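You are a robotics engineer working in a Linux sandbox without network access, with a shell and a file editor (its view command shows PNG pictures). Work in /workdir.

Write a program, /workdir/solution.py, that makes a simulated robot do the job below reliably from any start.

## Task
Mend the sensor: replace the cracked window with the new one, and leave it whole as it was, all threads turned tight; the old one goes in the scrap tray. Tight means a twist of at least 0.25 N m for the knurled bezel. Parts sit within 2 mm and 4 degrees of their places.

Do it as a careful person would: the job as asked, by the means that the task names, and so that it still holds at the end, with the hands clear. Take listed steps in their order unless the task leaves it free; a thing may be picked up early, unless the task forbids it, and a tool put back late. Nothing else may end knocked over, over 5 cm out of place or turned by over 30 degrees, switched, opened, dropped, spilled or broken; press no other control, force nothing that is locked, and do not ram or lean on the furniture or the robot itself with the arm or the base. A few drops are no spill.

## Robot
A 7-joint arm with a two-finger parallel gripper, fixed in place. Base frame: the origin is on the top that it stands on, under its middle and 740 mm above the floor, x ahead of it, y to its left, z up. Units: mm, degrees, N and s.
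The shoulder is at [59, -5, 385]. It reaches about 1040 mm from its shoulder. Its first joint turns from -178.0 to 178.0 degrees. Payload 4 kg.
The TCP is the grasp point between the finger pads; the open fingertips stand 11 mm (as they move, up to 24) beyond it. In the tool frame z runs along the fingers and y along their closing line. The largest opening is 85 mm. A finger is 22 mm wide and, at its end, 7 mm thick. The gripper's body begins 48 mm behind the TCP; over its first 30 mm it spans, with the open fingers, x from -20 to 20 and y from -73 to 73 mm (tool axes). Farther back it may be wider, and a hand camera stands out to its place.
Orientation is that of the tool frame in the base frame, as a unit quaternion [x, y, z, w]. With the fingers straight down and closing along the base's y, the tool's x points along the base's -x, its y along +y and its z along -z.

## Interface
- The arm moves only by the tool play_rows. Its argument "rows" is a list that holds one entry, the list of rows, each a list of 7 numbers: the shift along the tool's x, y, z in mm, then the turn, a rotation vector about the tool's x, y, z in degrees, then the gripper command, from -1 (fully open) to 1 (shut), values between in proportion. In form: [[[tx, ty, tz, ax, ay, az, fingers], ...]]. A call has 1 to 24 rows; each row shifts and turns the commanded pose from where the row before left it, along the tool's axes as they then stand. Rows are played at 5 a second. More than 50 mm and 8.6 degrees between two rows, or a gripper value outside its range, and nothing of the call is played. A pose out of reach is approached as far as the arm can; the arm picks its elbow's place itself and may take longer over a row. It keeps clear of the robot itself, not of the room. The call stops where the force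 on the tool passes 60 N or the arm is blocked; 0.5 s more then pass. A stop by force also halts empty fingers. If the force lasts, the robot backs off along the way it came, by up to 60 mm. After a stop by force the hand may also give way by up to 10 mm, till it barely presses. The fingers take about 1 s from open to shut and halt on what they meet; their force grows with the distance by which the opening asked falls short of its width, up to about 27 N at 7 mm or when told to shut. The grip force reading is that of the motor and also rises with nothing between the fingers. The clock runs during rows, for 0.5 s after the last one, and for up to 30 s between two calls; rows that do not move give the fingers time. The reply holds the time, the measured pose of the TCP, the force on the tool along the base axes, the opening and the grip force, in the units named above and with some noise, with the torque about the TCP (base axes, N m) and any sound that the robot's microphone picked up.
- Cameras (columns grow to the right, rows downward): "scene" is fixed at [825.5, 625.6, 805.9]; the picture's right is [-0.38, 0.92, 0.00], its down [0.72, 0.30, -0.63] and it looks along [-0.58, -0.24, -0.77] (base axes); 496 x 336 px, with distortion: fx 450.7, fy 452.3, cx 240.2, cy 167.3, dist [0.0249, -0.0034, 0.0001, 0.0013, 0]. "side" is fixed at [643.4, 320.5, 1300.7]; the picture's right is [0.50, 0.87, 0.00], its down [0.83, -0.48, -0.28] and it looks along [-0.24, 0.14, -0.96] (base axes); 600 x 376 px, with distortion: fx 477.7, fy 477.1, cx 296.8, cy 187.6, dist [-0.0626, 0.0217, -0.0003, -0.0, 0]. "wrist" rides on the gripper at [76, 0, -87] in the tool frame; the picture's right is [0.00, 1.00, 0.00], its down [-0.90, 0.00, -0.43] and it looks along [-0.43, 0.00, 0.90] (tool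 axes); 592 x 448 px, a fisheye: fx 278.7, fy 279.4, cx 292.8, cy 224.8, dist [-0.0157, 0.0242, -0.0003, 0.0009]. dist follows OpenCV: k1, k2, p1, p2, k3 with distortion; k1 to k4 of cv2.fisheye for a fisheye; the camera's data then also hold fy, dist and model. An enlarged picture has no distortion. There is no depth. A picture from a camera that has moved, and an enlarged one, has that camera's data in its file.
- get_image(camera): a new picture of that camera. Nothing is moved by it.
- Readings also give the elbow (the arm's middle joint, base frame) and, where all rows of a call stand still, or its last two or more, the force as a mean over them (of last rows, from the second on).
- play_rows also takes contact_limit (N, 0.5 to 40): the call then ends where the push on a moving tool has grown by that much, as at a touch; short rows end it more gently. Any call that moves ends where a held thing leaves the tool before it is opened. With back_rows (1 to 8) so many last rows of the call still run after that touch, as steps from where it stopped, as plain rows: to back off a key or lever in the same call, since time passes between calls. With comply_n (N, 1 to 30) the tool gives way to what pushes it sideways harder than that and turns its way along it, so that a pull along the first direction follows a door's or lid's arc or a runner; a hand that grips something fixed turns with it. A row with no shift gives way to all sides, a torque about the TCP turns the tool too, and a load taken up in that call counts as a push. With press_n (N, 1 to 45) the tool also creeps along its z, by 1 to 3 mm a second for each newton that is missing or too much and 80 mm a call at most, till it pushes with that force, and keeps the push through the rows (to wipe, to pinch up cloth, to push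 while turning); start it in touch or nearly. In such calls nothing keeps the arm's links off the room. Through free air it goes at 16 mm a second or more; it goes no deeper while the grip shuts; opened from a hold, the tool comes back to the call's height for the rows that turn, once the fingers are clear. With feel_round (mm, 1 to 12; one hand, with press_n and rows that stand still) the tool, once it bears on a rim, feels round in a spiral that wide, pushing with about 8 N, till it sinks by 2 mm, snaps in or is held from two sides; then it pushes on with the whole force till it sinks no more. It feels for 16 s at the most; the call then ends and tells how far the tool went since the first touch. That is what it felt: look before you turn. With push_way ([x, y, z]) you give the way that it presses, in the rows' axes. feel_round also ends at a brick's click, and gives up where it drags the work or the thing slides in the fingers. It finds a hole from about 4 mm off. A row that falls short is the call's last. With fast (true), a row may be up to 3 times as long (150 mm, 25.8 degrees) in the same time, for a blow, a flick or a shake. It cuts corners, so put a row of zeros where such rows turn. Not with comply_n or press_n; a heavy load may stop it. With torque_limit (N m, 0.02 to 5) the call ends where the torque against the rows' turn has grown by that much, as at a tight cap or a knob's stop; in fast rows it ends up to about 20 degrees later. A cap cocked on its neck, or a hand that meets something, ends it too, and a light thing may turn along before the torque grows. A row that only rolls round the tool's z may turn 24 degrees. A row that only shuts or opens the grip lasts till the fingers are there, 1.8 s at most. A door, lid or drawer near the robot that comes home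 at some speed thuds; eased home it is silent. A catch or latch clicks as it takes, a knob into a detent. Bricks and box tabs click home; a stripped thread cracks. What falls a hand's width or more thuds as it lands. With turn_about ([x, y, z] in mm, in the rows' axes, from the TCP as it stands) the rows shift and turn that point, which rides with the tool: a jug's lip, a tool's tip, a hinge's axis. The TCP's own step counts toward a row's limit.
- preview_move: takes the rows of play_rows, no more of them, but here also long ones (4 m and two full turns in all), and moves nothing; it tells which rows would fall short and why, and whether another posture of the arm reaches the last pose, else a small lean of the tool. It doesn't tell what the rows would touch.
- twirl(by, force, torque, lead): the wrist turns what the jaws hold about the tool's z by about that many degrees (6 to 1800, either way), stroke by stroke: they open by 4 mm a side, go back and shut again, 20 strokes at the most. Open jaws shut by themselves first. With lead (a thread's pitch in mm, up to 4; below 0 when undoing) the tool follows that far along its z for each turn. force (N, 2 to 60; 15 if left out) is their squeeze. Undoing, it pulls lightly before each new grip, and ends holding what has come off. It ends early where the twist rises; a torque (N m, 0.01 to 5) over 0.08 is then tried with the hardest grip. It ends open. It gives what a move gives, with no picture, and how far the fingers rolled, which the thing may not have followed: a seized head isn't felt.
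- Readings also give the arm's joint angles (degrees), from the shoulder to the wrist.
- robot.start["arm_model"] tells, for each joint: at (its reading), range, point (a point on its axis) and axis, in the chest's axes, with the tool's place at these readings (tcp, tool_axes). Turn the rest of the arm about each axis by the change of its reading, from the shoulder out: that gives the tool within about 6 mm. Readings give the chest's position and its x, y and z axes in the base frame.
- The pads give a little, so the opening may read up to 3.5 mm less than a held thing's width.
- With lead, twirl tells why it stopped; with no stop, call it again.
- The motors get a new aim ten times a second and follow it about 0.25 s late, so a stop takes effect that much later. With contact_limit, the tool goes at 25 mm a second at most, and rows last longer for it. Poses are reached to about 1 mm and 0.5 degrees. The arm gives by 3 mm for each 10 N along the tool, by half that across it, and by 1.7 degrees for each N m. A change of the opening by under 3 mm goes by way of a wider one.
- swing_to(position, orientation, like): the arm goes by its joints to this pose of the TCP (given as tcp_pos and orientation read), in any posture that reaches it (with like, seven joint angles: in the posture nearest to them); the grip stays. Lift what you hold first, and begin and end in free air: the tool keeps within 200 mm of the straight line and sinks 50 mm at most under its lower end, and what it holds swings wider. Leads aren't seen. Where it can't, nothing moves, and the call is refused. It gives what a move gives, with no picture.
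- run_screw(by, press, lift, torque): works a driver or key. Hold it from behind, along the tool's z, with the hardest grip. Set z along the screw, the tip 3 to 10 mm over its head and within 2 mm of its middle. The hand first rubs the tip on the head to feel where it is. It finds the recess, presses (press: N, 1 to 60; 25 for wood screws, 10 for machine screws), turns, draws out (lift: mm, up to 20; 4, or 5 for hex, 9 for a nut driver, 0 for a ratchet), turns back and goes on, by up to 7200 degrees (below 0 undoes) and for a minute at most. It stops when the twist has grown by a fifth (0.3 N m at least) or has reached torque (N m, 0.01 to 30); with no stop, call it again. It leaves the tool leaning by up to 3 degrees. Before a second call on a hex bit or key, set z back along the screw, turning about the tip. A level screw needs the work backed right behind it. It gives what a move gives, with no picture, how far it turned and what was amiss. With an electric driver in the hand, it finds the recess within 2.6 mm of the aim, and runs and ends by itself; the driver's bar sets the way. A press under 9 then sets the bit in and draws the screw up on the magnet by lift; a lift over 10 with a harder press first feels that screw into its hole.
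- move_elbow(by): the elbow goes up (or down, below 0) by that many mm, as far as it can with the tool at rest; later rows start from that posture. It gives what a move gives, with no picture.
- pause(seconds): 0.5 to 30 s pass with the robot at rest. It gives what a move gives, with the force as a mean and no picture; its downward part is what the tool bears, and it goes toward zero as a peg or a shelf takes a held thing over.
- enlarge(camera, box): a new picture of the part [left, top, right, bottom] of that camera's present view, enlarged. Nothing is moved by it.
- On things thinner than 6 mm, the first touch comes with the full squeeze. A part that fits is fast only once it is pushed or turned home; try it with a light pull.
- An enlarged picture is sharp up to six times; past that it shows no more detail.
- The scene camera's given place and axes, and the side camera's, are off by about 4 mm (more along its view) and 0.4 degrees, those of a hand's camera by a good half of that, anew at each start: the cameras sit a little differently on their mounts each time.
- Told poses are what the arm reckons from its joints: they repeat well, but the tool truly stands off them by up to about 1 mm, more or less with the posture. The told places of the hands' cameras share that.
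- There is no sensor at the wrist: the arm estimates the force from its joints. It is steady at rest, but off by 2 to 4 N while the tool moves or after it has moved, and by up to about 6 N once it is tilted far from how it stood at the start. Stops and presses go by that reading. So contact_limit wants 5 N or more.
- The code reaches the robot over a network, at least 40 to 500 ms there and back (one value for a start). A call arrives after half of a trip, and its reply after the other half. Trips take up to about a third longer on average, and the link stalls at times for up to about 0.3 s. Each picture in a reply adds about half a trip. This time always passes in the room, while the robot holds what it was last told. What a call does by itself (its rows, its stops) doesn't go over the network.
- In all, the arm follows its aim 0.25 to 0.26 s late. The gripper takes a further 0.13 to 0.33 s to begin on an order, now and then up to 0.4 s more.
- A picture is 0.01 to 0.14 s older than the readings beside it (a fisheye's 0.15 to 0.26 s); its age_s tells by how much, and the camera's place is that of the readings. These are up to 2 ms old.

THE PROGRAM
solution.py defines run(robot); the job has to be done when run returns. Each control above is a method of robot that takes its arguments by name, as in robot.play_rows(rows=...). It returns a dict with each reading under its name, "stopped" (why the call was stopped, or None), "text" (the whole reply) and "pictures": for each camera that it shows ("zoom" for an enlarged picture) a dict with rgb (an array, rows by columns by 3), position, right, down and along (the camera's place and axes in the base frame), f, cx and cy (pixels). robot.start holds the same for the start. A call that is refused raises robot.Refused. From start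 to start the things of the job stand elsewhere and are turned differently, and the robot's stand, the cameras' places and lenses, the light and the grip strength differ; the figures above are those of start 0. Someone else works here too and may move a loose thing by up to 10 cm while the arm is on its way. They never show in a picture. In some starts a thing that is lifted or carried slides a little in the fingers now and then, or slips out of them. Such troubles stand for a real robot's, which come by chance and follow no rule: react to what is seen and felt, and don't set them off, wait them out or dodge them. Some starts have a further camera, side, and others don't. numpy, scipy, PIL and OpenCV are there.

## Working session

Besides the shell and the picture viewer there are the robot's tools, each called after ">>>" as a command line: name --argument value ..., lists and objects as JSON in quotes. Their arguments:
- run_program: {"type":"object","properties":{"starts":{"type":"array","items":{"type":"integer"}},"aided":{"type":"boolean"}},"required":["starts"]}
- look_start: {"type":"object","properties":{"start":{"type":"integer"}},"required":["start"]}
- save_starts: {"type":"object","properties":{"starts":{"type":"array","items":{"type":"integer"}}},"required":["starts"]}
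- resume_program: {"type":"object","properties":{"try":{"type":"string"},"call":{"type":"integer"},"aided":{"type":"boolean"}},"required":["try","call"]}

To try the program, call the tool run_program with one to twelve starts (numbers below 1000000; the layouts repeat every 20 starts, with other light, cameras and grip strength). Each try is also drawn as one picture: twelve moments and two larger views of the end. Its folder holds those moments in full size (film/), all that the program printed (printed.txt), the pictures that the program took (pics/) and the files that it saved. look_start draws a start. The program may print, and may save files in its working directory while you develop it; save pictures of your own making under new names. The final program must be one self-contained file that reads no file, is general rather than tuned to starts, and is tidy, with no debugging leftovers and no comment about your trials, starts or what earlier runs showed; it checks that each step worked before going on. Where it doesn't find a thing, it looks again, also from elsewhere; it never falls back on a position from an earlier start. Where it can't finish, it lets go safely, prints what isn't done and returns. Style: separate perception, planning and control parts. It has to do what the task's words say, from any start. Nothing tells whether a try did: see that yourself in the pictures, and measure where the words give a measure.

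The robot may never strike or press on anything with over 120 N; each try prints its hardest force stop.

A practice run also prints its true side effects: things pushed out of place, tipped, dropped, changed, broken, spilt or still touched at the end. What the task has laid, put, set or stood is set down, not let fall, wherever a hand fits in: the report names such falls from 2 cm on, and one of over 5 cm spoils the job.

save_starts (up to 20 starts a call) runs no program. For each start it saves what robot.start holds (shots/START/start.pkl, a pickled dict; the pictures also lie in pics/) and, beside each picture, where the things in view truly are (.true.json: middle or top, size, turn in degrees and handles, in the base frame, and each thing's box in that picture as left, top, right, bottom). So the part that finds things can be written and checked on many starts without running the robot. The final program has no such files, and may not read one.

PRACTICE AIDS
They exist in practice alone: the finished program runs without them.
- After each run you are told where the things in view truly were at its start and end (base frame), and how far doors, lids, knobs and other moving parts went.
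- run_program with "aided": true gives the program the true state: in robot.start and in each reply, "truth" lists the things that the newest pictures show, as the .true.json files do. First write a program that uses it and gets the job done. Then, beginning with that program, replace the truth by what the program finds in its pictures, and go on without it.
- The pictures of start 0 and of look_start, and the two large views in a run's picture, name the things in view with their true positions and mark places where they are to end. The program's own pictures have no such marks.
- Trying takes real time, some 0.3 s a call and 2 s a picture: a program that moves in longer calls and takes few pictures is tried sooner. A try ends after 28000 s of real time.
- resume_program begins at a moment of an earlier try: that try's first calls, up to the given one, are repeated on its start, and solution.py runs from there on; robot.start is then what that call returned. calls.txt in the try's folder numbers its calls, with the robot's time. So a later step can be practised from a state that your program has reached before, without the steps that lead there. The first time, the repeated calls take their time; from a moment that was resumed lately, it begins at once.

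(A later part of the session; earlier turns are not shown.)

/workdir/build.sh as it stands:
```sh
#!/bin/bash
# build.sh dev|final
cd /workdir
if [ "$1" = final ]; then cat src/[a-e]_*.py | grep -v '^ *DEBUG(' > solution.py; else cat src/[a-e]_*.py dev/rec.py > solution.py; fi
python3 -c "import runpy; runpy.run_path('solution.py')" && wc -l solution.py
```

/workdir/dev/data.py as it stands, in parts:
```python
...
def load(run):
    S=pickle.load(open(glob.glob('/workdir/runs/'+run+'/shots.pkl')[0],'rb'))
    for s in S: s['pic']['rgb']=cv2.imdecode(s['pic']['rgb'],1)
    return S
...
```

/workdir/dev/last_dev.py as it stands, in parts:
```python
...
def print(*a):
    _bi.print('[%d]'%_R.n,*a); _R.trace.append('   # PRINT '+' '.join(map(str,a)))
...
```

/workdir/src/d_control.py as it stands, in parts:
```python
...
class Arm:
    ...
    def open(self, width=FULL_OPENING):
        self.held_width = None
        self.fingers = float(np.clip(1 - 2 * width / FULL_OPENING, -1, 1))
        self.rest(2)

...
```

View /workdir/dev/ends.png

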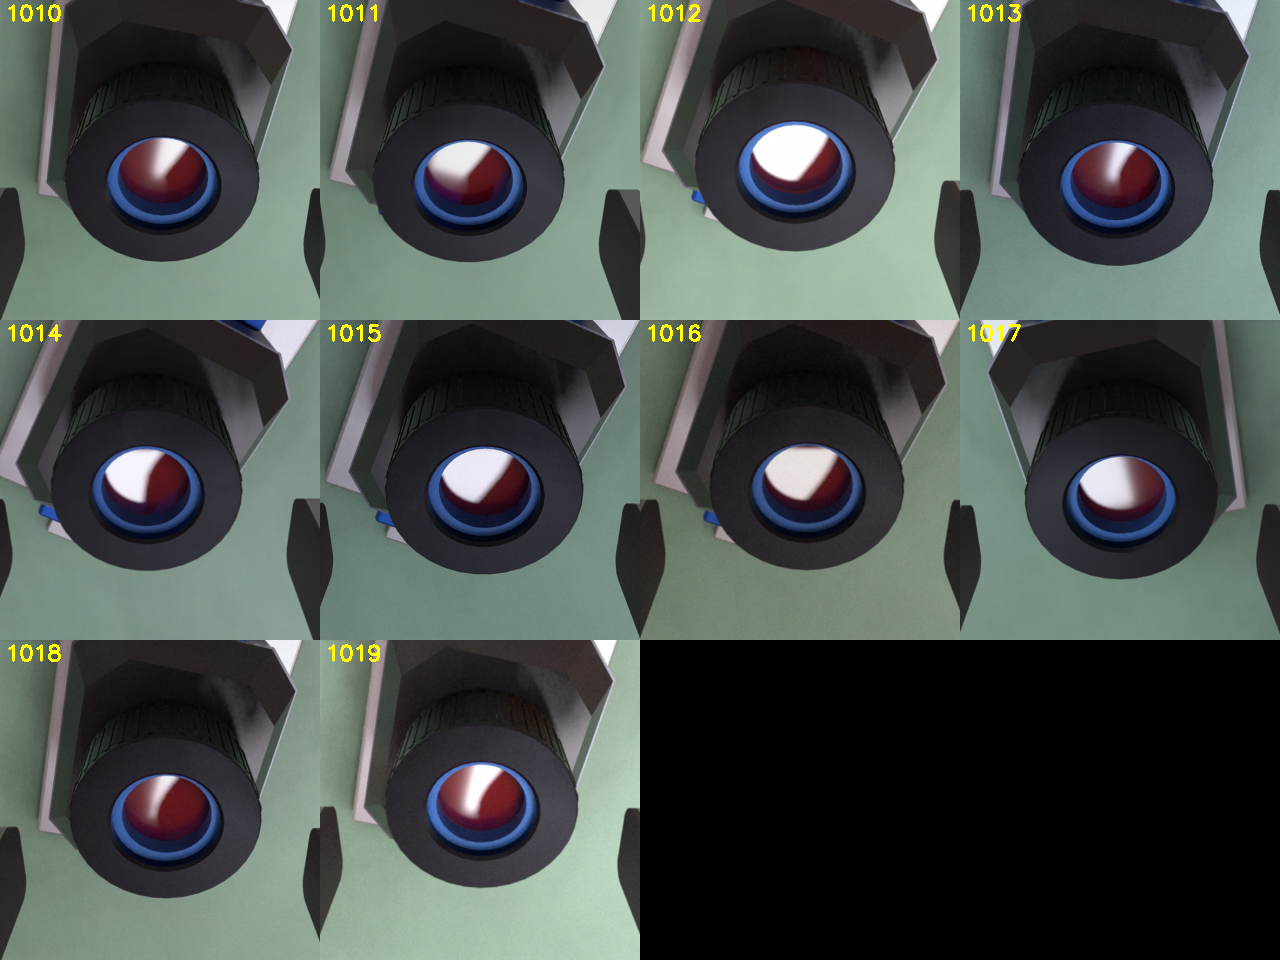

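>>> run_program --starts '[1020,1021,1022,1023,1024,1025,1026,1027,1028,1029]'

```text
start 1020: the program ran to its end; ended at 362 s after 178 calls; force stops 0; side effects: new window is still touched; picture: runs/047_start1020/film.png
truly, at the start (base frame, mm): new window middle [274.0, 655.0, 8.0], turned -69.0 degrees; seal ring middle [254.0, 453.0, 88.0], turned 45.0 degrees; knurled bezel middle [254.0, 453.0, 83.0], turned 45.0 degrees; cracked window middle [254.0, 453.0, 80.0], turned 45.0 degrees; scrap tray inside top [413.0, 495.0, 4.0], turned 37.0 degrees; scrap tray middle [413.0, 495.0, 14.0], turned 37.0 degrees
truly, at the end (base frame, mm): new window middle [436.0, 339.0, 232.0], turned -104.0 degrees; seal ring middle [84.0, 299.0, 6.0], turned -12.0 degrees; knurled bezel middle [188.0, 293.0, 15.0], turned -115.0 degrees; cracked window middle [417.0, 500.0, 12.0], turned 109.0 degrees; scrap tray inside top [413.0, 495.0, 4.0], turned 37.0 degrees; scrap tray middle [413.0, 495.0, 14.0], turned 37.0 degrees
Trying again, as a pose was out of reach.
Trying again, as a pose was out of reach.
Trying again, as a pose was out of reach.
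Trying again, as a pose was out of reach.
Trying again, as a pose was out of reach.
Trying again, as a pose was out of reach.
Trying again, as a pose was out of reach.
Trying again, as a pose was out of reach.
Trying again, as a pose was out of reach.
Trying again, as a pose was out of reach.
Trying again, as a pose was out of reach.
Trying again, as a pose was out of reach.
Trying again, as a pose was out of reach.
Trying again, as a pose was out of reach.
Stopped, as a pose was out of reach. Not done: put on the new window, the seal ring and the bezel; turn the bezel tight; check that the cracked window is still in the tray; lift the hand clear.
The hand could not be cleared, as a pose was out of reach.

start 1021: the program ran to its end; ended at 678 s after 363 calls; force stops 0; side effects: none; picture: runs/047_start1021/film.png
truly, at the start (base frame, mm): new window middle [446.0, 279.0, 8.0], turned -138.0 degrees; seal ring middle [550.0, 190.0, 88.0], turned 0.0 degrees; knurled bezel middle [550.0, 190.0, 83.0], turned 0.0 degrees; cracked window middle [550.0, 190.0, 80.0], turned 0.0 degrees; scrap tray inside top [763.0, 105.0, 4.0], turned -24.0 degrees; service leaflet middle [522.0, 495.0, 133.0], turned -18.0 degrees; seal carton middle [170.0, 510.0, 30.0], turned -4.0 degrees; window carton middle [80.0, 340.0, 30.0], turned 7.0 degrees
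truly, at the end (base frame, mm): new window middle [550.0, 190.0, 80.0], turned -108.0 degrees; seal ring middle [551.0, 190.0, 88.0], turned 98.0 degrees; knurled bezel middle [550.0, 190.0, 83.0], turned -129.0 degrees; cracked window middle [764.0, 107.0, 12.0], turned 63.0 degrees; scrap tray inside top [763.0, 105.0, 4.0], turned -24.0 degrees; scrap tray middle [763.0, 105.0, 14.0], turned -24.0 degrees; wipe carton middle [1020.0, 350.0, 30.0], turned -8.0 degrees
Trying again, as a part slipped out of the fingers.
Trying again, as the bezel would not turn.
The bezel bears a twist of 0.52 N m.
The window is replaced, the bezel is tight and the old window lies in the tray.

start 1022: the program ran to its end; ended at 521 s after 295 calls; force stops 0; side effects: none; picture: runs/047_start1022/film.png
truly, at the start (base frame, mm): new window middle [353.0, 199.0, 8.0], turned 13.0 degrees; seal ring middle [500.0, 140.0, 88.0], turned 0.0 degrees; knurled bezel middle [500.0, 140.0, 83.0], turned 0.0 degrees; cracked window middle [500.0, 140.0, 80.0], turned 0.0 degrees; scrap tray inside top [743.0, 155.0, 4.0], turned 4.0 degrees; service leaflet middle [499.0, 378.0, 133.0], turned 12.0 degrees; seal carton middle [120.0, 460.0, 30.0], turned -4.0 degrees; window carton middle [30.0, 290.0, 30.0], turned 7.0 degrees
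truly, at the end (base frame, mm): new window middle [501.0, 140.0, 80.0], turned 131.0 degrees; seal ring middle [500.0, 140.0, 88.0], turned 45.0 degrees; knurled bezel middle [500.0, 140.0, 83.0], turned 179.0 degrees; cracked window middle [774.0, 137.0, 12.0], turned 56.0 degrees; scrap tray inside top [743.0, 155.0, 4.0], turned 4.0 degrees; scrap tray middle [743.0, 155.0, 14.0], turned 4.0 degrees; wipe carton middle [970.0, 300.0, 30.0], turned -8.0 degrees; service leaflet middle [499.0, 378.0, 133.0], turned 12.0 degrees; bezel carton middle [870.0, 470.0, 30.0], turned 3.0 degrees
The bezel bears a twist of 0.59 N m.
The window is replaced, the bezel is tight and the old window lies in the tray.

start 1023: the program ran to its end; ended at 1210 s after 607 calls; force stops 0; side effects: none; picture: runs/047_start1023/film.png
truly, at the start (base frame, mm): new window middle [172.0, 760.0, 8.0], turned 39.0 degrees; seal ring middle [190.0, 550.0, 88.0], turned -90.0 degrees; knurled bezel middle [190.0, 550.0, 83.0], turned -90.0 degrees; cracked window middle [190.0, 550.0, 80.0], turned -90.0 degrees; scrap tray inside top [92.0, 347.0, 4.0], turned -125.0 degrees; scrap tray middle [92.0, 347.0, 14.0], turned -125.0 degrees; service leaflet middle [406.0, 617.0, 133.0], turned -96.0 degrees
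truly, at the end (base frame, mm): new window middle [190.0, 550.0, 80.0], turned 35.0 degrees; seal ring middle [191.0, 551.0, 88.0], turned -105.0 degrees; knurled bezel middle [156.0, 260.0, 15.0], turned 88.0 degrees; cracked window middle [92.0, 348.0, 12.0], turned -82.0 degrees; scrap tray inside top [92.0, 347.0, 4.0], turned -125.0 degrees; scrap tray middle [92.0, 347.0, 14.0], turned -125.0 degrees; wipe carton middle [350.0, 80.0, 30.0], turned -98.0 degrees; bezel carton middle [520.0, 180.0, 30.0], turned -87.0 degrees; service leaflet middle [406.0, 617.0, 133.0], turned -96.0 degrees
Trying again, as a pose was out of reach.
Trying again, as a pose was out of reach.
Trying again, as a pose was out of reach.
Trying again, as a pose was out of reach.
Trying again, as a pose was out of reach.
Trying again, as a pose was out of reach.
Trying again, as a pose was out of reach.
Trying again, as a pose was out of reach.
Trying again, as a pose was out of reach.
Trying again, as a pose was out of reach.
Trying again, as a pose was out of reach.
Trying again, as a pose was out of reach.
Trying again, as a pose was out of reach.
Trying again, as a pose was out of reach.
Stopped, as a pose was out of reach. Not done: put on the new window, the seal ring and the bezel; turn the bezel tight; check that the cracked window is still in the tray; lift the hand clear.

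start 1024: the program ran to its end; ended at 529 s after 269 calls; force stops 0; side effects: none; picture: runs/047_start1024/film.png
truly, at the start (base frame, mm): new window middle [377.0, 324.0, 8.0], turned -91.0 degrees; seal ring middle [550.0, 190.0, 88.0], turned 0.0 degrees; knurled bezel middle [550.0, 190.0, 83.0], turned 0.0 degrees; cracked window middle [550.0, 190.0, 80.0], turned 0.0 degrees; scrap tray inside top [771.0, 234.0, 4.0], turned 39.0 degrees; service leaflet middle [568.0, 506.0, 133.0], turned -4.0 degrees; seal carton middle [170.0, 510.0, 30.0], turned -4.0 degrees; window carton middle [80.0, 340.0, 30.0], turned 7.0 degrees
truly, at the end (base frame, mm): new window middle [550.0, 190.0, 80.0], turned -85.0 degrees; seal ring middle [550.0, 190.0, 88.0], turned 1.0 degrees; knurled bezel middle [550.0, 190.0, 83.0], turned 176.0 degrees; cracked window middle [778.0, 236.0, 12.0], turned 28.0 degrees; scrap tray inside top [771.0, 234.0, 4.0], turned 39.0 degrees; scrap tray middle [771.0, 234.0, 14.0], turned 39.0 degrees; wipe carton middle [1020.0, 350.0, 30.0], turned -8.0 degrees; service leaflet middle [568.0, 506.0, 133.0], turned -4.0 degrees; bezel carton middle [920.0, 520.0, 30.0], turned 3.0 degrees
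The bezel bears a twist of 0.52 N m.
The window is replaced, the bezel is tight and the old window lies in the tray.

start 1025: the program ran to its end; ended at 515 s after 292 calls; force stops 0; side effects: none; picture: runs/047_start1025/film.png
truly, at the start (base frame, mm): new window middle [127.0, 829.0, 8.0], turned -119.0 degrees; seal ring middle [190.0, 550.0, 88.0], turned -90.0 degrees; knurled bezel middle [190.0, 550.0, 83.0], turned -90.0 degrees; cracked window middle [190.0, 550.0, 80.0], turned -90.0 degrees; scrap tray inside top [121.0, 303.0, 4.0], turned -89.0 degrees; scrap tray middle [121.0, 303.0, 14.0], turned -89.0 degrees
truly, at the end (base frame, mm): new window middle [190.0, 550.0, 80.0], turned -137.0 degrees; seal ring middle [190.0, 550.0, 88.0], turned -91.0 degrees; knurled bezel middle [190.0, 550.0, 83.0], turned 82.0 degrees; cracked window middle [129.0, 308.0, 12.0], turned -119.0 degrees; scrap tray inside top [121.0, 303.0, 4.0], turned -89.0 degrees; scrap tray middle [121.0, 303.0, 14.0], turned -89.0 degrees; wipe carton middle [350.0, 80.0, 30.0], turned -98.0 degrees; service leaflet middle [497.0, 537.0, 133.0], turned -73.0 degrees; bezel carton middle [520.0, 180.0, 30.0], turned -87.0 degrees
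The bezel bears a twist of 0.71 N m.
The window is replaced, the bezel is tight and the old window lies in the tray.

start 1026: the program ran to its end; ended at 527 s after 292 calls; force stops 0; side effects: none; picture: runs/047_start1026/film.png
truly, at the start (base frame, mm): new window middle [322.0, 237.0, 8.0], turned 5.0 degrees; seal ring middle [500.0, 190.0, 88.0], turned 0.0 degrees; knurled bezel middle [500.0, 190.0, 83.0], turned 0.0 degrees; cracked window middle [500.0, 190.0, 80.0], turned 0.0 degrees; scrap tray inside top [760.0, 109.0, 4.0], turned -26.0 degrees; service leaflet middle [525.0, 523.0, 133.0], turned -5.0 degrees
truly, at the end (base frame, mm): new window middle [500.0, 190.0, 80.0], turned -14.0 degrees; seal ring middle [500.0, 190.0, 88.0], turned 14.0 degrees; knurled bezel middle [500.0, 190.0, 83.0], turned 170.0 degrees; cracked window middle [760.0, 108.0, 12.0], turned -2.0 degrees; scrap tray inside top [760.0, 109.0, 4.0], turned -26.0 degrees; scrap tray middle [760.0, 109.0, 14.0], turned -26.0 degrees; wipe carton middle [970.0, 350.0, 30.0], turned -8.0 degrees
The bezel bears a twist of 0.39 N m.
The window is replaced, the bezel is tight and the old window lies in the tray.

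start 1027: the program ran to its end; ended at 538 s after 276 calls; force stops 0; side effects: none; picture: runs/047_start1027/film.png
truly, at the start (base frame, mm): new window middle [260.0, 246.0, 8.0], turned -12.0 degrees; seal ring middle [450.0, 190.0, 88.0], turned 0.0 degrees; knurled bezel middle [450.0, 190.0, 83.0], turned 0.0 degrees; cracked window middle [450.0, 190.0, 80.0], turned 0.0 degrees; scrap tray inside top [712.0, 175.0, 4.0], turned 19.0 degrees; service leaflet middle [408.0, 439.0, 133.0], turned -12.0 degrees; scrap tray middle [712.0, 175.0, 14.0], turned 19.0 degrees
truly, at the end (base frame, mm): new window middle [450.0, 190.0, 80.0], turned -22.0 degrees; seal ring middle [450.0, 190.0, 88.0], turned 60.0 degrees; knurled bezel middle [450.0, 190.0, 83.0], turned 173.0 degrees; cracked window middle [712.0, 175.0, 12.0], turned 34.0 degrees; scrap tray inside top [712.0, 175.0, 4.0], turned 19.0 degrees; scrap tray middle [712.0, 175.0, 14.0], turned 19.0 degrees; wipe carton middle [920.0, 350.0, 30.0], turned -8.0 degrees; bezel carton middle [820.0, 520.0, 30.0], turned 3.0 degrees; service leaflet middle [408.0, 439.0, 133.0], turned -12.0 degrees
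The bezel bears a twist of 0.48 N m.
The window is replaced, the bezel is tight and the old window lies in the tray.

start 1028: the program ran to its end; ended at 521 s after 276 calls; force stops 0; side effects: none; picture: runs/047_start1028/film.png
truly, at the start (base frame, mm): new window middle [194.0, 304.0, 8.0], turned -25.0 degrees; seal ring middle [450.0, 190.0, 88.0], turned 0.0 degrees; knurled bezel middle [450.0, 190.0, 83.0], turned 0.0 degrees; cracked window middle [450.0, 190.0, 80.0], turned 0.0 degrees; scrap tray inside top [713.0, 128.0, 4.0], turned 4.0 degrees; seal carton middle [70.0, 510.0, 30.0], turned -4.0 degrees; service leaflet middle [475.0, 527.0, 133.0], turned 9.0 degrees; window carton middle [-20.0, 340.0, 30.0], turned 7.0 degrees
truly, at the end (base frame, mm): new window middle [451.0, 190.0, 80.0], turned -66.0 degrees; seal ring middle [450.0, 190.0, 88.0], turned 30.0 degrees; knurled bezel middle [450.0, 190.0, 83.0], turned 167.0 degrees; cracked window middle [714.0, 128.0, 12.0], turned 30.0 degrees; scrap tray inside top [713.0, 128.0, 4.0], turned 4.0 degrees; scrap tray middle [713.0, 128.0, 14.0], turned 4.0 degrees; wipe carton middle [920.0, 350.0, 30.0], turned -8.0 degrees; bezel carton middle [820.0, 520.0, 30.0], turned 3.0 degrees
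The bezel bears a twist of 0.86 N m.
The window is replaced, the bezel is tight and the old window lies in the tray.

start 1029: the program ran to its end; ended at 591 s after 293 calls; force stops 0; side effects: none; picture: runs/047_start1029/film.png
truly, at the start (base frame, mm): new window middle [454.0, 196.0, 8.0], turned 72.0 degrees; seal ring middle [550.0, 90.0, 88.0], turned 0.0 degrees; knurled bezel middle [550.0, 90.0, 83.0], turned 0.0 degrees; cracked window middle [550.0, 90.0, 80.0], turned 0.0 degrees; scrap tray inside top [751.0, 87.0, 4.0], turned -24.0 degrees; scrap tray middle [751.0, 87.0, 14.0], turned -24.0 degrees
truly, at the end (base frame, mm): new window middle [550.0, 90.0, 80.0], turned 160.0 degrees; seal ring middle [550.0, 90.0, 88.0], turned -1.0 degrees; knurled bezel middle [550.0, 90.0, 83.0], turned 175.0 degrees; cracked window middle [753.0, 88.0, 12.0], turned -23.0 degrees; scrap tray inside top [751.0, 87.0, 4.0], turned -24.0 degrees; scrap tray middle [751.0, 87.0, 14.0], turned -24.0 degrees; wipe carton middle [1020.0, 250.0, 30.0], turned -8.0 degrees; service leaflet middle [524.0, 358.0, 133.0], turned 8.0 degrees; bezel carton middle [920.0, 420.0, 30.0], turned 3.0 degrees
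Trying again, as a part slipped out of the fingers.
The bezel bears a twist of 0.29 N m.
The window is replaced, the bezel is tight and the old window lies in the tray.
```

```bash
cd /workdir && cat dev/rec.py; cat dev/tr.sh; cat dev/dig.py; cut -c1-220 runs/047_start1020/calls.txt | sed -n '135,180p'
```

```text
import pickle as _pickle, traceback as _tb, builtins as _bi
_R=None
np.set_printoptions(suppress=True)
def DEBUG(*a):
    t=' '.join(str(np.round(x,2)) if isinstance(x,(np.ndarray,float)) else str(x) for x in a)
    if _R: _R.trace.append('   # '+t+(' | '+_R.true() if a[0] in ('DONE','SEATED') else ''))
def print(*a):
    _bi.print('[%d]'%_R.n,*a); _R.trace.append('   # PRINT '+' '.join(map(str,a)))
class Rec:
    """Development wrapper: records pictures, calls and (if aided) the truth; the program never sees the truth."""
    def __init__(s,robot):
        s._r=robot; s.start=robot.start; s.Refused=robot.Refused; s.shots=[]; s.truth={}; s.last=robot.start; s.n=0; s.trace=[]; s._note(robot.start,'start',{})
    def true(s): return ' '.join('%s%s/%d/%d'%(n[:4],[int(v) for v in t['centre']],t['yaw'],t['tilt']) for n,t in s.truth.items() if n in ('new window','seal ring','knurled bezel','cracked window','scrap tray'))
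    def _note(s,r,name,kw):
        for t in r.pop('truth',[]): s.truth[t['name']]=t
        tag='>'.join(f.name for f in _tb.extract_stack()[:-2] if f.name not in ('<module>','_run_module_as_main','_run_code','<genexpr>','<listcomp>','run','persist','_play','call'))
        if 'tcp_pos' in r and name not in ('get_image','enlarge'):
            s.last=r
            ex=[l[:130] for l in r['text'].split('\n') if not any(l.startswith(k) for k in ('t:','tcp_pos','orient','ft_f','mean f','torque','grip','joint','elbow','chest'))]
            s.trace.append('%d %s t%s %s F%s T%s w%s/%s j%s %s %s'%(s.n,tag,r['t'],r['tcp_pos'],r['ft_force'],r['torque'][2],r['grip_width'],r['gripper_force'],[int(j) for j in r['joint angles']],ex or '',s.true()))
            ex=[e for e in ex if 'as much as was asked' not in e and 'torque grew' not in e and name not in ('move_elbow',) and not (name=='twirl' and e.startswith(('fingers','strokes','stopped: the twist')))]
            if ex: _bi.print('[%d] !!'%s.n,tag,ex)
        for cam,p in r.get('pictures',{}).items():
            q=dict(p); q['rgb']=cv2.imencode('.png',np.asarray(p['rgb']))[1]
            s.trace.append('%d %s PIC %d %s'%(s.n,tag,len(s.shots),kw.get('camera','')))
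            s.shots.append(dict(n=s.n,tag='>'.join(tag.split('>')[-3:-1]),cam=cam,src=kw.get('camera',cam),pic=q,tcp=s.last['tcp_pos'],quat=s.last['orientation'],w=s.last['grip_width'],truth=dict(s.truth)))
    def __getattr__(s,name):
        def call(**kw):
            r=getattr(s._r,name)(**kw); s.n+=1; s._note(r,name,kw); return r
        return call
    def save(s):
        _pickle.dump(s.shots,open('shots.pkl','wb')); open('trace.txt','w').write('\n'.join(s.trace)+'\n')
_run=run
def run(robot):
    global _R
    _R=Rec(robot)
    try: _run(_R)
    finally: _R.save()
#!/bin/bash
# tr.sh run from to [width]
awk -v a=$2 -v b=$3 '/^[0-9]/{n=$1} n>=a&&n<=b' /workdir/runs/$1/trace.txt | sed -E 's/ (new |seal|knur|crac|scra)\[.*//; s/^([0-9]+) [a-z_>]*>([a-z_]+>[a-z_]+) /\1 \2 /; s/, /,/g' | cut -c1-${4:-170}
import sys,glob,re
num=lambda s:[float(x) for x in re.findall(r'-?\d+\.?\d*',s)]
for d in sorted(glob.glob('/workdir/runs/%s_start*'%sys.argv[1]),key=lambda d:int(d.split('start')[-1])):
    L=open(d+'/trace.txt').read().split('\n'); o=[]; n=0; g=0; F=0; j3=0; tw=[]; ins=[]; dn=[]; runs=[]; pic=None
    for l in L:
        if l[:1].isdigit():
            n=int(l.split()[0]); m=re.search(r' F(\[.*?\]) T\S+ w\S+/(\S+) j(\[.*?\])',l)
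            if ' tighten>roll_to' in l: tw.append(re.search(r'knur[^/]*/(-?\d+)',l)[1] if 'knur' in l else '?')
            if ' PIC ' in l: pic=l.split(' PIC ')[1].split()[0]
            if m:
                g=max(g,float(m[2])); F=max(F,max(map(abs,num(m[1])))); j3=max(j3,num(m[3])[1])
            if '>twist ' in l and 'rolled' in l: tw.append(re.search(r'rolled: (\d+)',l)[1]+('T' if 'rose to' in l else 'x'))
        elif '# fit' in l:
            v=num(l)
            if v[-2]<0.6 or v[-1]<0.6: o.append('%d/p%s:%s %.2f %.2f'%(n,pic,l.split()[2],v[-2],v[-1]))
        elif '# INSERT' in l: ins.append('%s%+.1f'%(l.split()[2][0],num(l)[-1]))
        elif '# DOWN' in l: dn.append('%s%+.1f'%(l.split()[2][0],num(l)[-1]))
        elif '# RUN' in l and 'True' in l: runs.append('%d/%.1f'%tuple(num(l)))
        elif '# TWIST' in l: tw.append(l.split()[-1])
        elif '# CAL' in l: cal=num(l)[-1]
        elif '# SEATED' in l:
            v=num(l.split('|')[0])
            if not v or max(map(abs,v[:3]))>1.3 or v[3]>3: o.append('%d:seat %s %s'%(n,l.split()[2],v))
    print(d.split('start')[-1],'grip %d F%d j2 %d cal %.1f'%(g,F,j3,cal),'dn',*dn,'in',*ins,'run',*runs,'tw',*tw,'|',*o[:8])
135 280.8 s play_rows
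136 282.0 s play_rows
137 283.7 s move_elbow
138 283.8 s enlarge
139 290.0 s play_rows
140 296.3 s play_rows
141 298.7 s play_rows
142 300.4 s play_rows
143 301.2 s play_rows
144 303.8 s play_rows
145 305.9 s play_rows
146 307.3 s play_rows
147 312.9 s play_rows
148 319.1 s play_rows
149 320.3 s play_rows
150 322.3 s play_rows
151 323.6 s play_rows
152 325.2 s play_rows
153 326.4 s play_rows
154 328.0 s play_rows
155 329.2 s play_rows
156 330.8 s play_rows
157 332.0 s play_rows
158 333.6 s play_rows
159 334.8 s play_rows
160 336.4 s play_rows
161 337.6 s play_rows
162 339.2 s play_rows
163 340.4 s play_rows
164 342.0 s play_rows
165 343.2 s play_rows
166 344.8 s play_rows
167 346.1 s play_rows
168 347.6 s play_rows
169 348.9 s play_rows
170 350.4 s play_rows
171 351.8 s play_rows
172 353.4 s play_rows
173 354.6 s play_rows
174 356.2 s play_rows
175 357.5 s play_rows
176 359.1 s play_rows
177 360.4 s play_rows
178 361.9 s play_rows
```

View /workdir/runs/047_start1020/film.png

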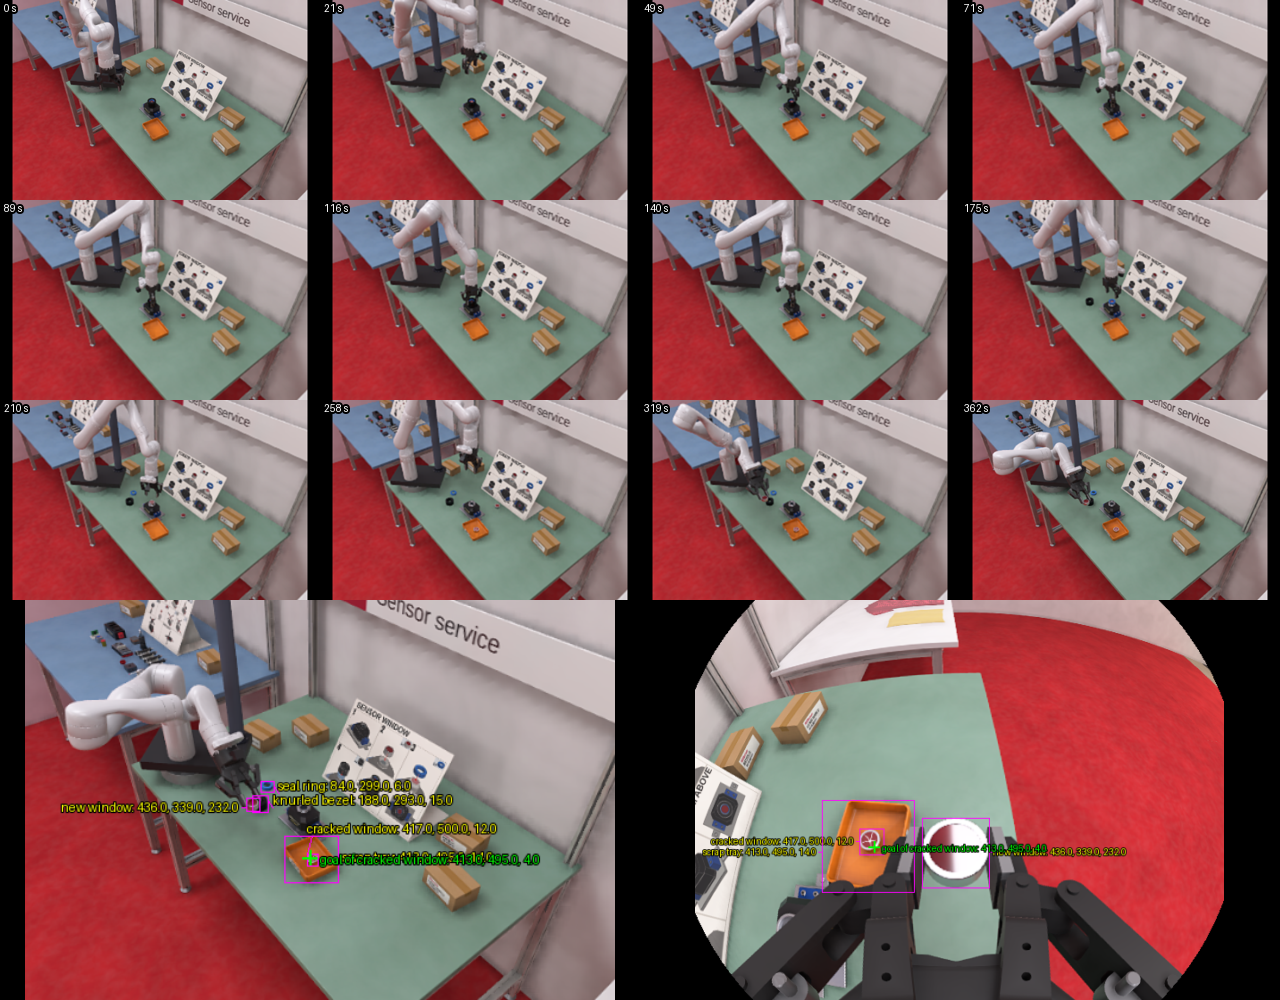

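View /workdir/runs/047_start1023/film.png

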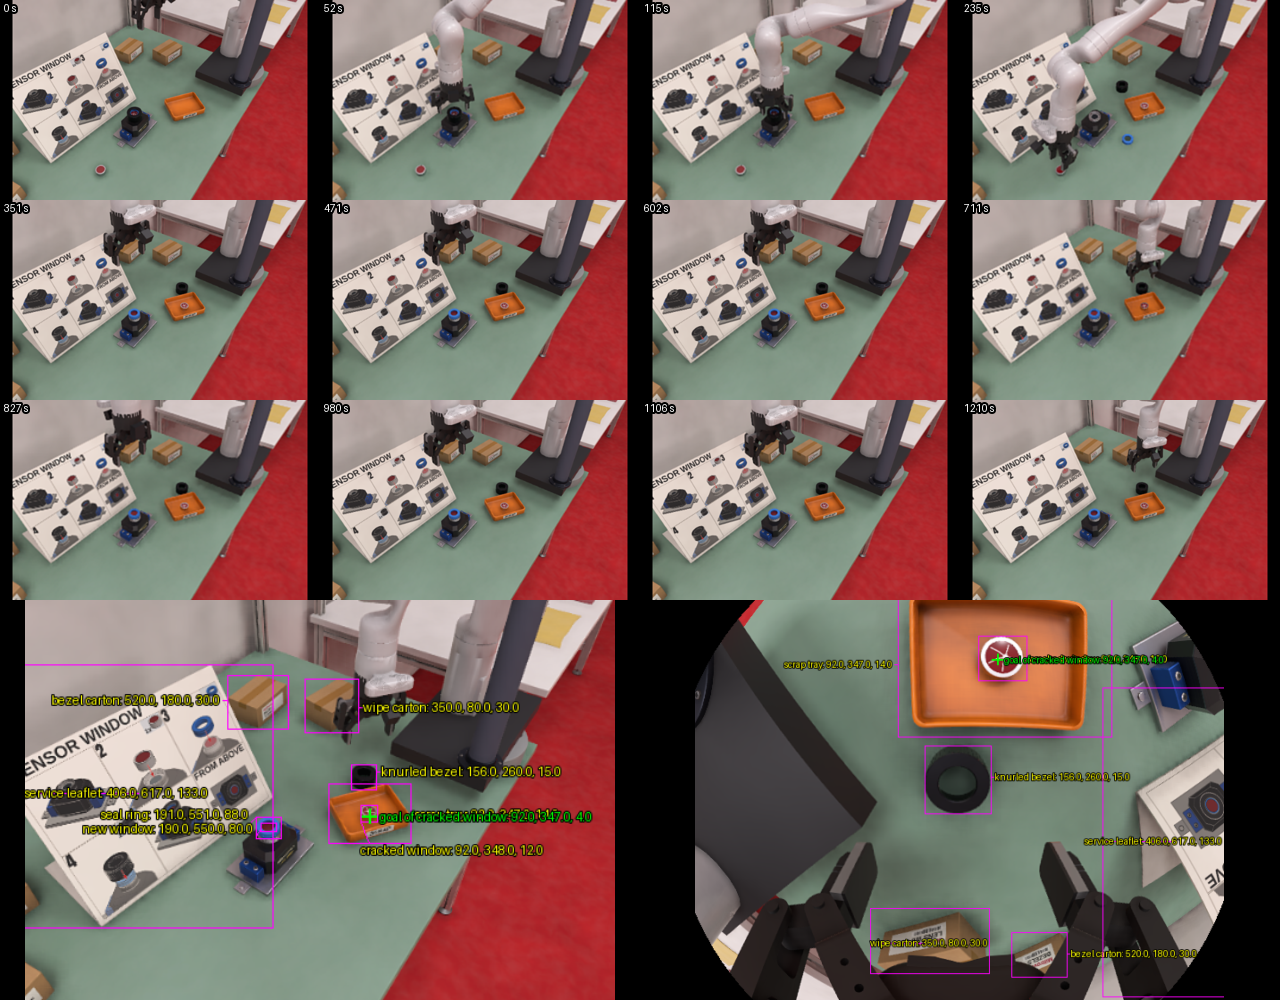

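```bash
cd /workdir && ./build.sh dev
```

```text
1533 solution.py
```

>>> run_program --starts '[1020,1023,1021,1029]' --aided true

```text
start 1020: the program ran to its end; ended at 517 s after 273 calls; force stops 0; side effects: none; picture: runs/048_start1020/film.png
truly, at the start (base frame, mm): new window middle [274.0, 655.0, 8.0], turned -69.0 degrees; seal ring middle [254.0, 453.0, 88.0], turned 45.0 degrees; knurled bezel middle [254.0, 453.0, 83.0], turned 45.0 degrees; cracked window middle [254.0, 453.0, 80.0], turned 45.0 degrees; scrap tray inside top [413.0, 495.0, 4.0], turned 37.0 degrees; scrap tray middle [413.0, 495.0, 14.0], turned 37.0 degrees
truly, at the end (base frame, mm): new window middle [254.0, 453.0, 80.0], turned -104.0 degrees; seal ring middle [255.0, 453.0, 88.0], turned -31.0 degrees; knurled bezel middle [254.0, 453.0, 83.0], turned -148.0 degrees; cracked window middle [417.0, 501.0, 12.0], turned 89.0 degrees; scrap tray inside top [413.0, 495.0, 4.0], turned 37.0 degrees; scrap tray middle [413.0, 495.0, 14.0], turned 37.0 degrees; service leaflet middle [84.0, 702.0, 133.0], turned 46.0 degrees; wipe carton middle [473.0, 898.0, 30.0], turned 37.0 degrees
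[267] The bezel bears a twist of 0.81 N m.
[273] The window is replaced, the bezel is tight and the old window lies in the tray.

start 1023: the program ran to its end; ended at 528 s after 288 calls; force stops 0; side effects: none; picture: runs/048_start1023/film.png
truly, at the start (base frame, mm): new window middle [172.0, 760.0, 8.0], turned 39.0 degrees; seal ring middle [190.0, 550.0, 88.0], turned -90.0 degrees; knurled bezel middle [190.0, 550.0, 83.0], turned -90.0 degrees; cracked window middle [190.0, 550.0, 80.0], turned -90.0 degrees; scrap tray inside top [92.0, 347.0, 4.0], turned -125.0 degrees; scrap tray middle [92.0, 347.0, 14.0], turned -125.0 degrees; service leaflet middle [406.0, 617.0, 133.0], turned -96.0 degrees
truly, at the end (base frame, mm): new window middle [190.0, 550.0, 80.0], turned 34.0 degrees; seal ring middle [190.0, 550.0, 88.0], turned -104.0 degrees; knurled bezel middle [190.0, 550.0, 83.0], turned 85.0 degrees; cracked window middle [91.0, 348.0, 12.0], turned -82.0 degrees; scrap tray inside top [92.0, 347.0, 4.0], turned -125.0 degrees; scrap tray middle [92.0, 347.0, 14.0], turned -125.0 degrees; wipe carton middle [350.0, 80.0, 30.0], turned -98.0 degrees; service leaflet middle [406.0, 617.0, 133.0], turned -96.0 degrees
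[282] The bezel bears a twist of 0.67 N m.
[288] The window is replaced, the bezel is tight and the old window lies in the tray.

start 1021: the program ran to its end; ended at 486 s after 280 calls; force stops 0; side effects: none; picture: runs/048_start1021/film.png
truly, at the start (base frame, mm): new window middle [446.0, 279.0, 8.0], turned -138.0 degrees; seal ring middle [550.0, 190.0, 88.0], turned 0.0 degrees; knurled bezel middle [550.0, 190.0, 83.0], turned 0.0 degrees; cracked window middle [550.0, 190.0, 80.0], turned 0.0 degrees; scrap tray inside top [763.0, 105.0, 4.0], turned -24.0 degrees; service leaflet middle [522.0, 495.0, 133.0], turned -18.0 degrees; seal carton middle [170.0, 510.0, 30.0], turned -4.0 degrees; window carton middle [80.0, 340.0, 30.0], turned 7.0 degrees
truly, at the end (base frame, mm): new window middle [550.0, 190.0, 80.0], turned -107.0 degrees; seal ring middle [550.0, 190.0, 88.0], turned 33.0 degrees; knurled bezel middle [550.0, 190.0, 83.0], turned 170.0 degrees; cracked window middle [764.0, 107.0, 12.0], turned -88.0 degrees; scrap tray inside top [763.0, 105.0, 4.0], turned -24.0 degrees; scrap tray middle [763.0, 105.0, 14.0], turned -24.0 degrees; wipe carton middle [1020.0, 350.0, 30.0], turned -8.0 degrees
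[274] The bezel bears a twist of 0.64 N m.
[280] The window is replaced, the bezel is tight and the old window lies in the tray.

start 1029: the program ran to its end; ended at 547 s after 277 calls; force stops 0; side effects: none; picture: runs/048_start1029/film.png
truly, at the start (base frame, mm): new window middle [454.0, 196.0, 8.0], turned 72.0 degrees; seal ring middle [550.0, 90.0, 88.0], turned 0.0 degrees; knurled bezel middle [550.0, 90.0, 83.0], turned 0.0 degrees; cracked window middle [550.0, 90.0, 80.0], turned 0.0 degrees; scrap tray inside top [751.0, 87.0, 4.0], turned -24.0 degrees; scrap tray middle [751.0, 87.0, 14.0], turned -24.0 degrees
truly, at the end (base frame, mm): new window middle [550.0, 90.0, 80.0], turned 160.0 degrees; seal ring middle [550.0, 90.0, 88.0], turned 45.0 degrees; knurled bezel middle [550.0, 90.0, 83.0], turned 174.0 degrees; cracked window middle [751.0, 87.0, 12.0], turned 27.0 degrees; scrap tray inside top [751.0, 87.0, 4.0], turned -24.0 degrees; scrap tray middle [751.0, 87.0, 14.0], turned -24.0 degrees; wipe carton middle [1020.0, 250.0, 30.0], turned -8.0 degrees; service leaflet middle [524.0, 358.0, 133.0], turned 8.0 degrees; bezel carton middle [920.0, 420.0, 30.0], turned 3.0 degrees
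[271] The bezel bears a twist of 0.43 N m.
[277] The window is replaced, the bezel is tight and the old window lies in the tray.
```

```bash
cd /workdir && cat > dev/picpos.py <<'E'
import sys,glob,json,os,numpy as np
np.set_printoptions(suppress=True)
for p in sorted(glob.glob('/workdir/runs/%s/pics/*.json'%sys.argv[1])):
    n=int(os.path.basename(p)[:3])
    if not int(sys.argv[2])<=n<=int(sys.argv[3]): continue
    j=json.load(open(p)); print(os.path.basename(p)[:-5],np.round(j['position']),np.round(j['along'],2),np.round(j['right'],2))
E
python3 dev/picpos.py 047_start1020 110 220; echo; python3 dev/picpos.py 047_start1023 80 260
```

```text
117_zoom [ 88. 375. 152.] [-0.03 -0.42 -0.9 ] [ 1.   -0.08  0.  ]
124_zoom [ 87. 375. 162.] [-0.03 -0.42 -0.9 ] [ 1.   -0.08  0.  ]
127_zoom [328. 463. 240.] [-0.43 -0.05 -0.9 ] [ 0.12 -0.99 -0.  ]
137_wrist [460. 562. 227.] [-0.26 -0.35 -0.9 ] [ 0.81 -0.59 -0.01]
139_zoom [459. 562. 162.] [-0.25 -0.35 -0.9 ] [ 0.81 -0.58 -0.01]
146_zoom [384. 571. 172.] [ 0.18 -0.39 -0.9 ] [0.91 0.41 0.  ]
147_wrist [384. 571. 172.] [ 0.18 -0.39 -0.9 ] [0.91 0.41 0.  ]
150_zoom [347. 634. 173.] [-0.41  0.14 -0.9 ] [-0.31 -0.95 -0.  ]
155_wrist [323. 423. 428.] [-0.4   0.17 -0.9 ] [-0.39 -0.92 -0.  ]
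156_zoom [323. 423. 428.] [-0.4   0.17 -0.9 ] [-0.39 -0.92 -0.  ]
158_wrist [283. 522. 428.] [-0.17 -0.39 -0.9 ] [ 0.92 -0.4  -0.  ]
160_wrist [184. 482. 427.] [ 0.39 -0.17 -0.9 ] [0.4  0.92 0.  ]
161_scene [1503.  640. 1194.] [-0.75 -0.1  -0.66] [-0.13  0.99  0.  ]
162_side [473. 422. 978.] [-0.13  0.07 -0.99] [0.46 0.89 0.  ]
168_zoom [245. 564. 169.] [-0.32  0.29 -0.9 ] [-0.67 -0.75 -0.  ]

090_zoom [274. 366. 151.] [-0.22 -0.37 -0.9 ] [ 0.86 -0.5  -0.  ]
097_zoom [274. 366. 162.] [-0.22 -0.37 -0.9 ] [ 0.86 -0.5  -0.  ]
100_zoom [190. 626. 243.] [ 0.01 -0.43 -0.9 ] [ 1.    0.02 -0.  ]
108_zoom [ 62. 599. 151.] [-0.01 -0.43 -0.9 ] [ 1.   -0.   -0.01]
115_zoom [ 63. 600. 161.] [-0.01 -0.43 -0.9 ] [ 1.   -0.   -0.01]
117_zoom [209. 624. 239.] [-0.1  -0.42 -0.9 ] [ 0.97 -0.23 -0.  ]
125_wrist [100. 423. 227.] [-0.04 -0.43 -0.9 ] [ 1.   -0.09 -0.  ]
127_zoom [100. 423. 162.] [-0.04 -0.43 -0.9 ] [ 1.   -0.09 -0.  ]
134_zoom [ 44. 407. 172.] [ 0.27 -0.33 -0.9 ] [ 0.77  0.64 -0.  ]
135_wrist [ 44. 407. 172.] [ 0.27 -0.33 -0.9 ] [ 0.77  0.64 -0.  ]
138_zoom [178. 808. 180.] [-0.03 -0.18 -0.98] [ 0.99 -0.14 -0.  ]
147_zoom [-18. 500. 170.] [ 0.03 -0.2  -0.98] [ 0.99  0.16 -0.  ]
153_zoom [-22. 527. 168.] [ 0.06 -0.43 -0.9 ] [ 0.99  0.15 -0.01]
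161_zoom [209. 624. 214.] [-0.1  -0.42 -0.9 ] [ 0.97 -0.23 -0.  ]
171_zoom [209. 626. 225.] [-0.1  -0.42 -0.9 ] [ 0.97 -0.23 -0.  ]
174_zoom [ 60. 600. 161.] [-0.   -0.43 -0.9 ] [ 1. -0. -0.]
182_zoom [209. 626. 216.] [-0.1  -0.42 -0.9 ] [ 0.97 -0.23 -0.  ]
197_zoom [210. 624. 228.] [-0.1  -0.42 -0.9 ] [ 0.97 -0.23 -0.  ]
201_zoom [274. 366. 162.] [-0.22 -0.37 -0.9 ] [ 0.86 -0.51 -0.  ]
208_wrist [266. 534. 426.] [-0.42  0.1  -0.9 ] [-0.23 -0.97  0.01]
209_zoom [266. 534. 426.] [-0.42  0.1  -0.9 ] [-0.23 -0.97  0.01]
211_wrist [210. 625. 427.] [-0.1  -0.42 -0.9 ] [ 0.97 -0.23 -0.  ]
213_wrist [119. 568. 427.] [ 0.42 -0.1  -0.9 ] [ 0.23  0.97 -0.  ]
214_scene [-229. 1024.  782.] [ 0.41 -0.58 -0.7 ] [-0.82 -0.57  0.  ]
215_side [-236.  605. 1329.] [ 0.28 -0.05 -0.96] [-0.16 -0.99  0.  ]
217_zoom [ 96. 306. 162.] [ 0.35 -0.25 -0.9 ] [ 0.58  0.82 -0.  ]
228_wrist [264. 534. 427.] [-0.42  0.1  -0.9 ] [-0.23 -0.97 -0.  ]
230_wrist [208. 624. 428.] [-0.09 -0.42 -0.9 ] [ 0.97 -0.23  0.  ]
232_wrist [117. 568. 427.] [ 0.42 -0.1  -0.9 ] [0.23 0.97 0.  ]
233_scene [-229. 1024.  782.] [ 0.41 -0.58 -0.7 ] [-0.82 -0.57  0.  ]
234_side [-236.  605. 1329.] [ 0.28 -0.05 -0.96] [-0.16 -0.99  0.  ]
243_wrist [264. 534. 428.] [-0.42  0.1  -0.9 ] [-0.22 -0.97 -0.  ]
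245_wrist [208. 625. 428.] [-0.1  -0.42 -0.9 ] [ 0.97 -0.23 -0.  ]
247_wrist [117. 569. 428.] [ 0.42 -0.1  -0.9 ] [0.23 0.97 0.  ]
248_scene [-229. 1024.  782.] [ 0.41 -0.58 -0.7 ] [-0.82 -0.57  0.  ]
249_side [-236.  605. 1329.] [ 0.28 -0.05 -0.96] [-0.16 -0.99  0.  ]
255_wrist [264. 534. 428.] [-0.42  0.1  -0.9 ] [-0.23 -0.97 -0.  ]
256_zoom [264. 534. 428.] [-0.42  0.1  -0.9 ] [-0.23 -0.97 -0.  ]
258_wrist [208. 625. 428.] [-0.1  -0.42 -0.9 ] [ 0.97 -0.23  0.  ]
```

```bash
cd /workdir && cp solution.py /tmp/sol_dev.py && cat > solution.py <<'E'
def run(robot):
    print(robot.start["text"][:900])
E
```

```text
(no output)
```

>>> resume_program --try "047_start1020" --call 146 --aided true

```text
start 1020: the program ran to its end; ended at 307 s after 0 calls; force stops 0; side effects: new window is still touched; picture: runs/049_start1020/film.png
truly, at the start (base frame, mm): new window middle [274.0, 655.0, 8.0], turned -69.0 degrees; seal ring middle [254.0, 453.0, 88.0], turned 45.0 degrees; knurled bezel middle [254.0, 453.0, 83.0], turned 45.0 degrees; cracked window middle [254.0, 453.0, 80.0], turned 45.0 degrees; scrap tray inside top [413.0, 495.0, 4.0], turned 37.0 degrees; scrap tray middle [413.0, 495.0, 14.0], turned 37.0 degrees
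truly, at the end (base frame, mm): new window middle [187.0, 613.0, 18.0], turned -68.0 degrees; seal ring middle [84.0, 299.0, 6.0], turned -12.0 degrees; knurled bezel middle [188.0, 293.0, 15.0], turned -115.0 degrees; cracked window middle [417.0, 500.0, 12.0], turned 109.0 degrees; scrap tray inside top [413.0, 495.0, 4.0], turned 37.0 degrees; service leaflet middle [84.0, 702.0, 133.0], turned 46.0 degrees; scrap tray middle [413.0, 495.0, 14.0], turned 37.0 degrees; bezel carton middle [282.0, 948.0, 30.0], turned 48.0 degrees; wipe carton middle [473.0, 898.0, 30.0], turned 37.0 degrees
t: 307.3
tcp_pos: [184.0, 598.0, 33.4]
orientation: [0.672, 0.545, 0.39, -0.315]
ft_force: [-0.5, -0.4, -2.2]
torque: [0.08, -0.34, -0.12]
grip_width: 33.1
gripper_force: 44.0
joint angles: [86.8, 75.2, 10.4, 117.2, -0.3, -71.8, -11.6]
elbow: [87.9, 405.9, 491.1]
joints allow a turn about the tool's z of: [280.0, -200.0]
chest position: [-0.0, 0.0, 384.8]
chest axes: [[1.0, 0.0, 0.0], [0.0, 1.0, 0.0], [0.0, 0.0, 1.0]]
```

>>> resume_program --try "047_start1020" --call 147 --aided true

```text
start 1020: the program ran to its end; ended at 313 s after 0 calls; force stops 0; side effects: new window is still touched; picture: runs/050_start1020/film.png
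truly, at the start (base frame, mm): new window middle [274.0, 655.0, 8.0], turned -69.0 degrees; seal ring middle [254.0, 453.0, 88.0], turned 45.0 degrees; knurled bezel middle [254.0, 453.0, 83.0], turned 45.0 degrees; cracked window middle [254.0, 453.0, 80.0], turned 45.0 degrees; scrap tray inside top [413.0, 495.0, 4.0], turned 37.0 degrees; scrap tray middle [413.0, 495.0, 14.0], turned 37.0 degrees
truly, at the end (base frame, mm): new window middle [232.0, 560.0, 305.0], turned -73.0 degrees; seal ring middle [84.0, 299.0, 6.0], turned -12.0 degrees; knurled bezel middle [188.0, 293.0, 15.0], turned -115.0 degrees; cracked window middle [417.0, 500.0, 12.0], turned 109.0 degrees; scrap tray inside top [413.0, 495.0, 4.0], turned 37.0 degrees; service leaflet middle [84.0, 702.0, 133.0], turned 46.0 degrees; scrap tray middle [413.0, 495.0, 14.0], turned 37.0 degrees
t: 312.9
tcp_pos: [227.4, 545.8, 320.4]
orientation: [0.699, 0.518, 0.396, -0.294]
ft_force: [-1.6, 0.4, -2.8]
torque: [0.15, -0.44, -0.38]
grip_width: 33.1
gripper_force: 44.0
joint angles: [83.5, 25.1, 14.3, 131.4, 9.2, -35.6, -11.3]
elbow: [85.9, 177.9, 765.1]
joints allow a turn about the tool's z of: [300.0, -70.0]
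chest position: [-0.0, 0.0, 384.8]
chest axes: [[1.0, 0.0, 0.0], [0.0, 1.0, 0.0], [0.0, 0.0, 1.0]]
```

>>> resume_program --try "047_start1020" --call 148 --aided true

```text
start 1020: the program ran to its end; ended at 319 s after 0 calls; force stops 0; side effects: new window is still touched; picture: runs/051_start1020/film.png
truly, at the start (base frame, mm): new window middle [274.0, 655.0, 8.0], turned -69.0 degrees; seal ring middle [254.0, 453.0, 88.0], turned 45.0 degrees; knurled bezel middle [254.0, 453.0, 83.0], turned 45.0 degrees; cracked window middle [254.0, 453.0, 80.0], turned 45.0 degrees; scrap tray inside top [413.0, 495.0, 4.0], turned 37.0 degrees; scrap tray middle [413.0, 495.0, 14.0], turned 37.0 degrees
truly, at the end (base frame, mm): new window middle [427.0, 330.0, 249.0], turned -104.0 degrees; seal ring middle [84.0, 299.0, 6.0], turned -12.0 degrees; knurled bezel middle [188.0, 293.0, 15.0], turned -115.0 degrees; cracked window middle [417.0, 500.0, 12.0], turned 109.0 degrees; scrap tray inside top [413.0, 495.0, 4.0], turned 37.0 degrees; scrap tray middle [413.0, 495.0, 14.0], turned 37.0 degrees
t: 319.1
tcp_pos: [417.4, 321.0, 265.9]
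orientation: [0.83, 0.319, 0.426, -0.165]
ft_force: [-3.7, 0.7, -3.9]
torque: [0.25, -0.71, -0.59]
grip_width: 33.1
gripper_force: 44.0
joint angles: [-2.5, 49.3, -66.3, 144.8, -35.5, -63.7, 51.7]
elbow: [373.9, -23.1, 664.1]
out of reach, approached as far as the arm can: row 21 (row 21: joint 4 at its end (1 is at the shoulder); short by 6.0 mm and 0.0 degrees)
joints allow a turn about the tool's z of: [270.0, -150.0]
chest position: [-0.0, 0.0, 384.8]
chest axes: [[1.0, 0.0, 0.0], [0.0, 1.0, 0.0], [0.0, 0.0, 1.0]]
```

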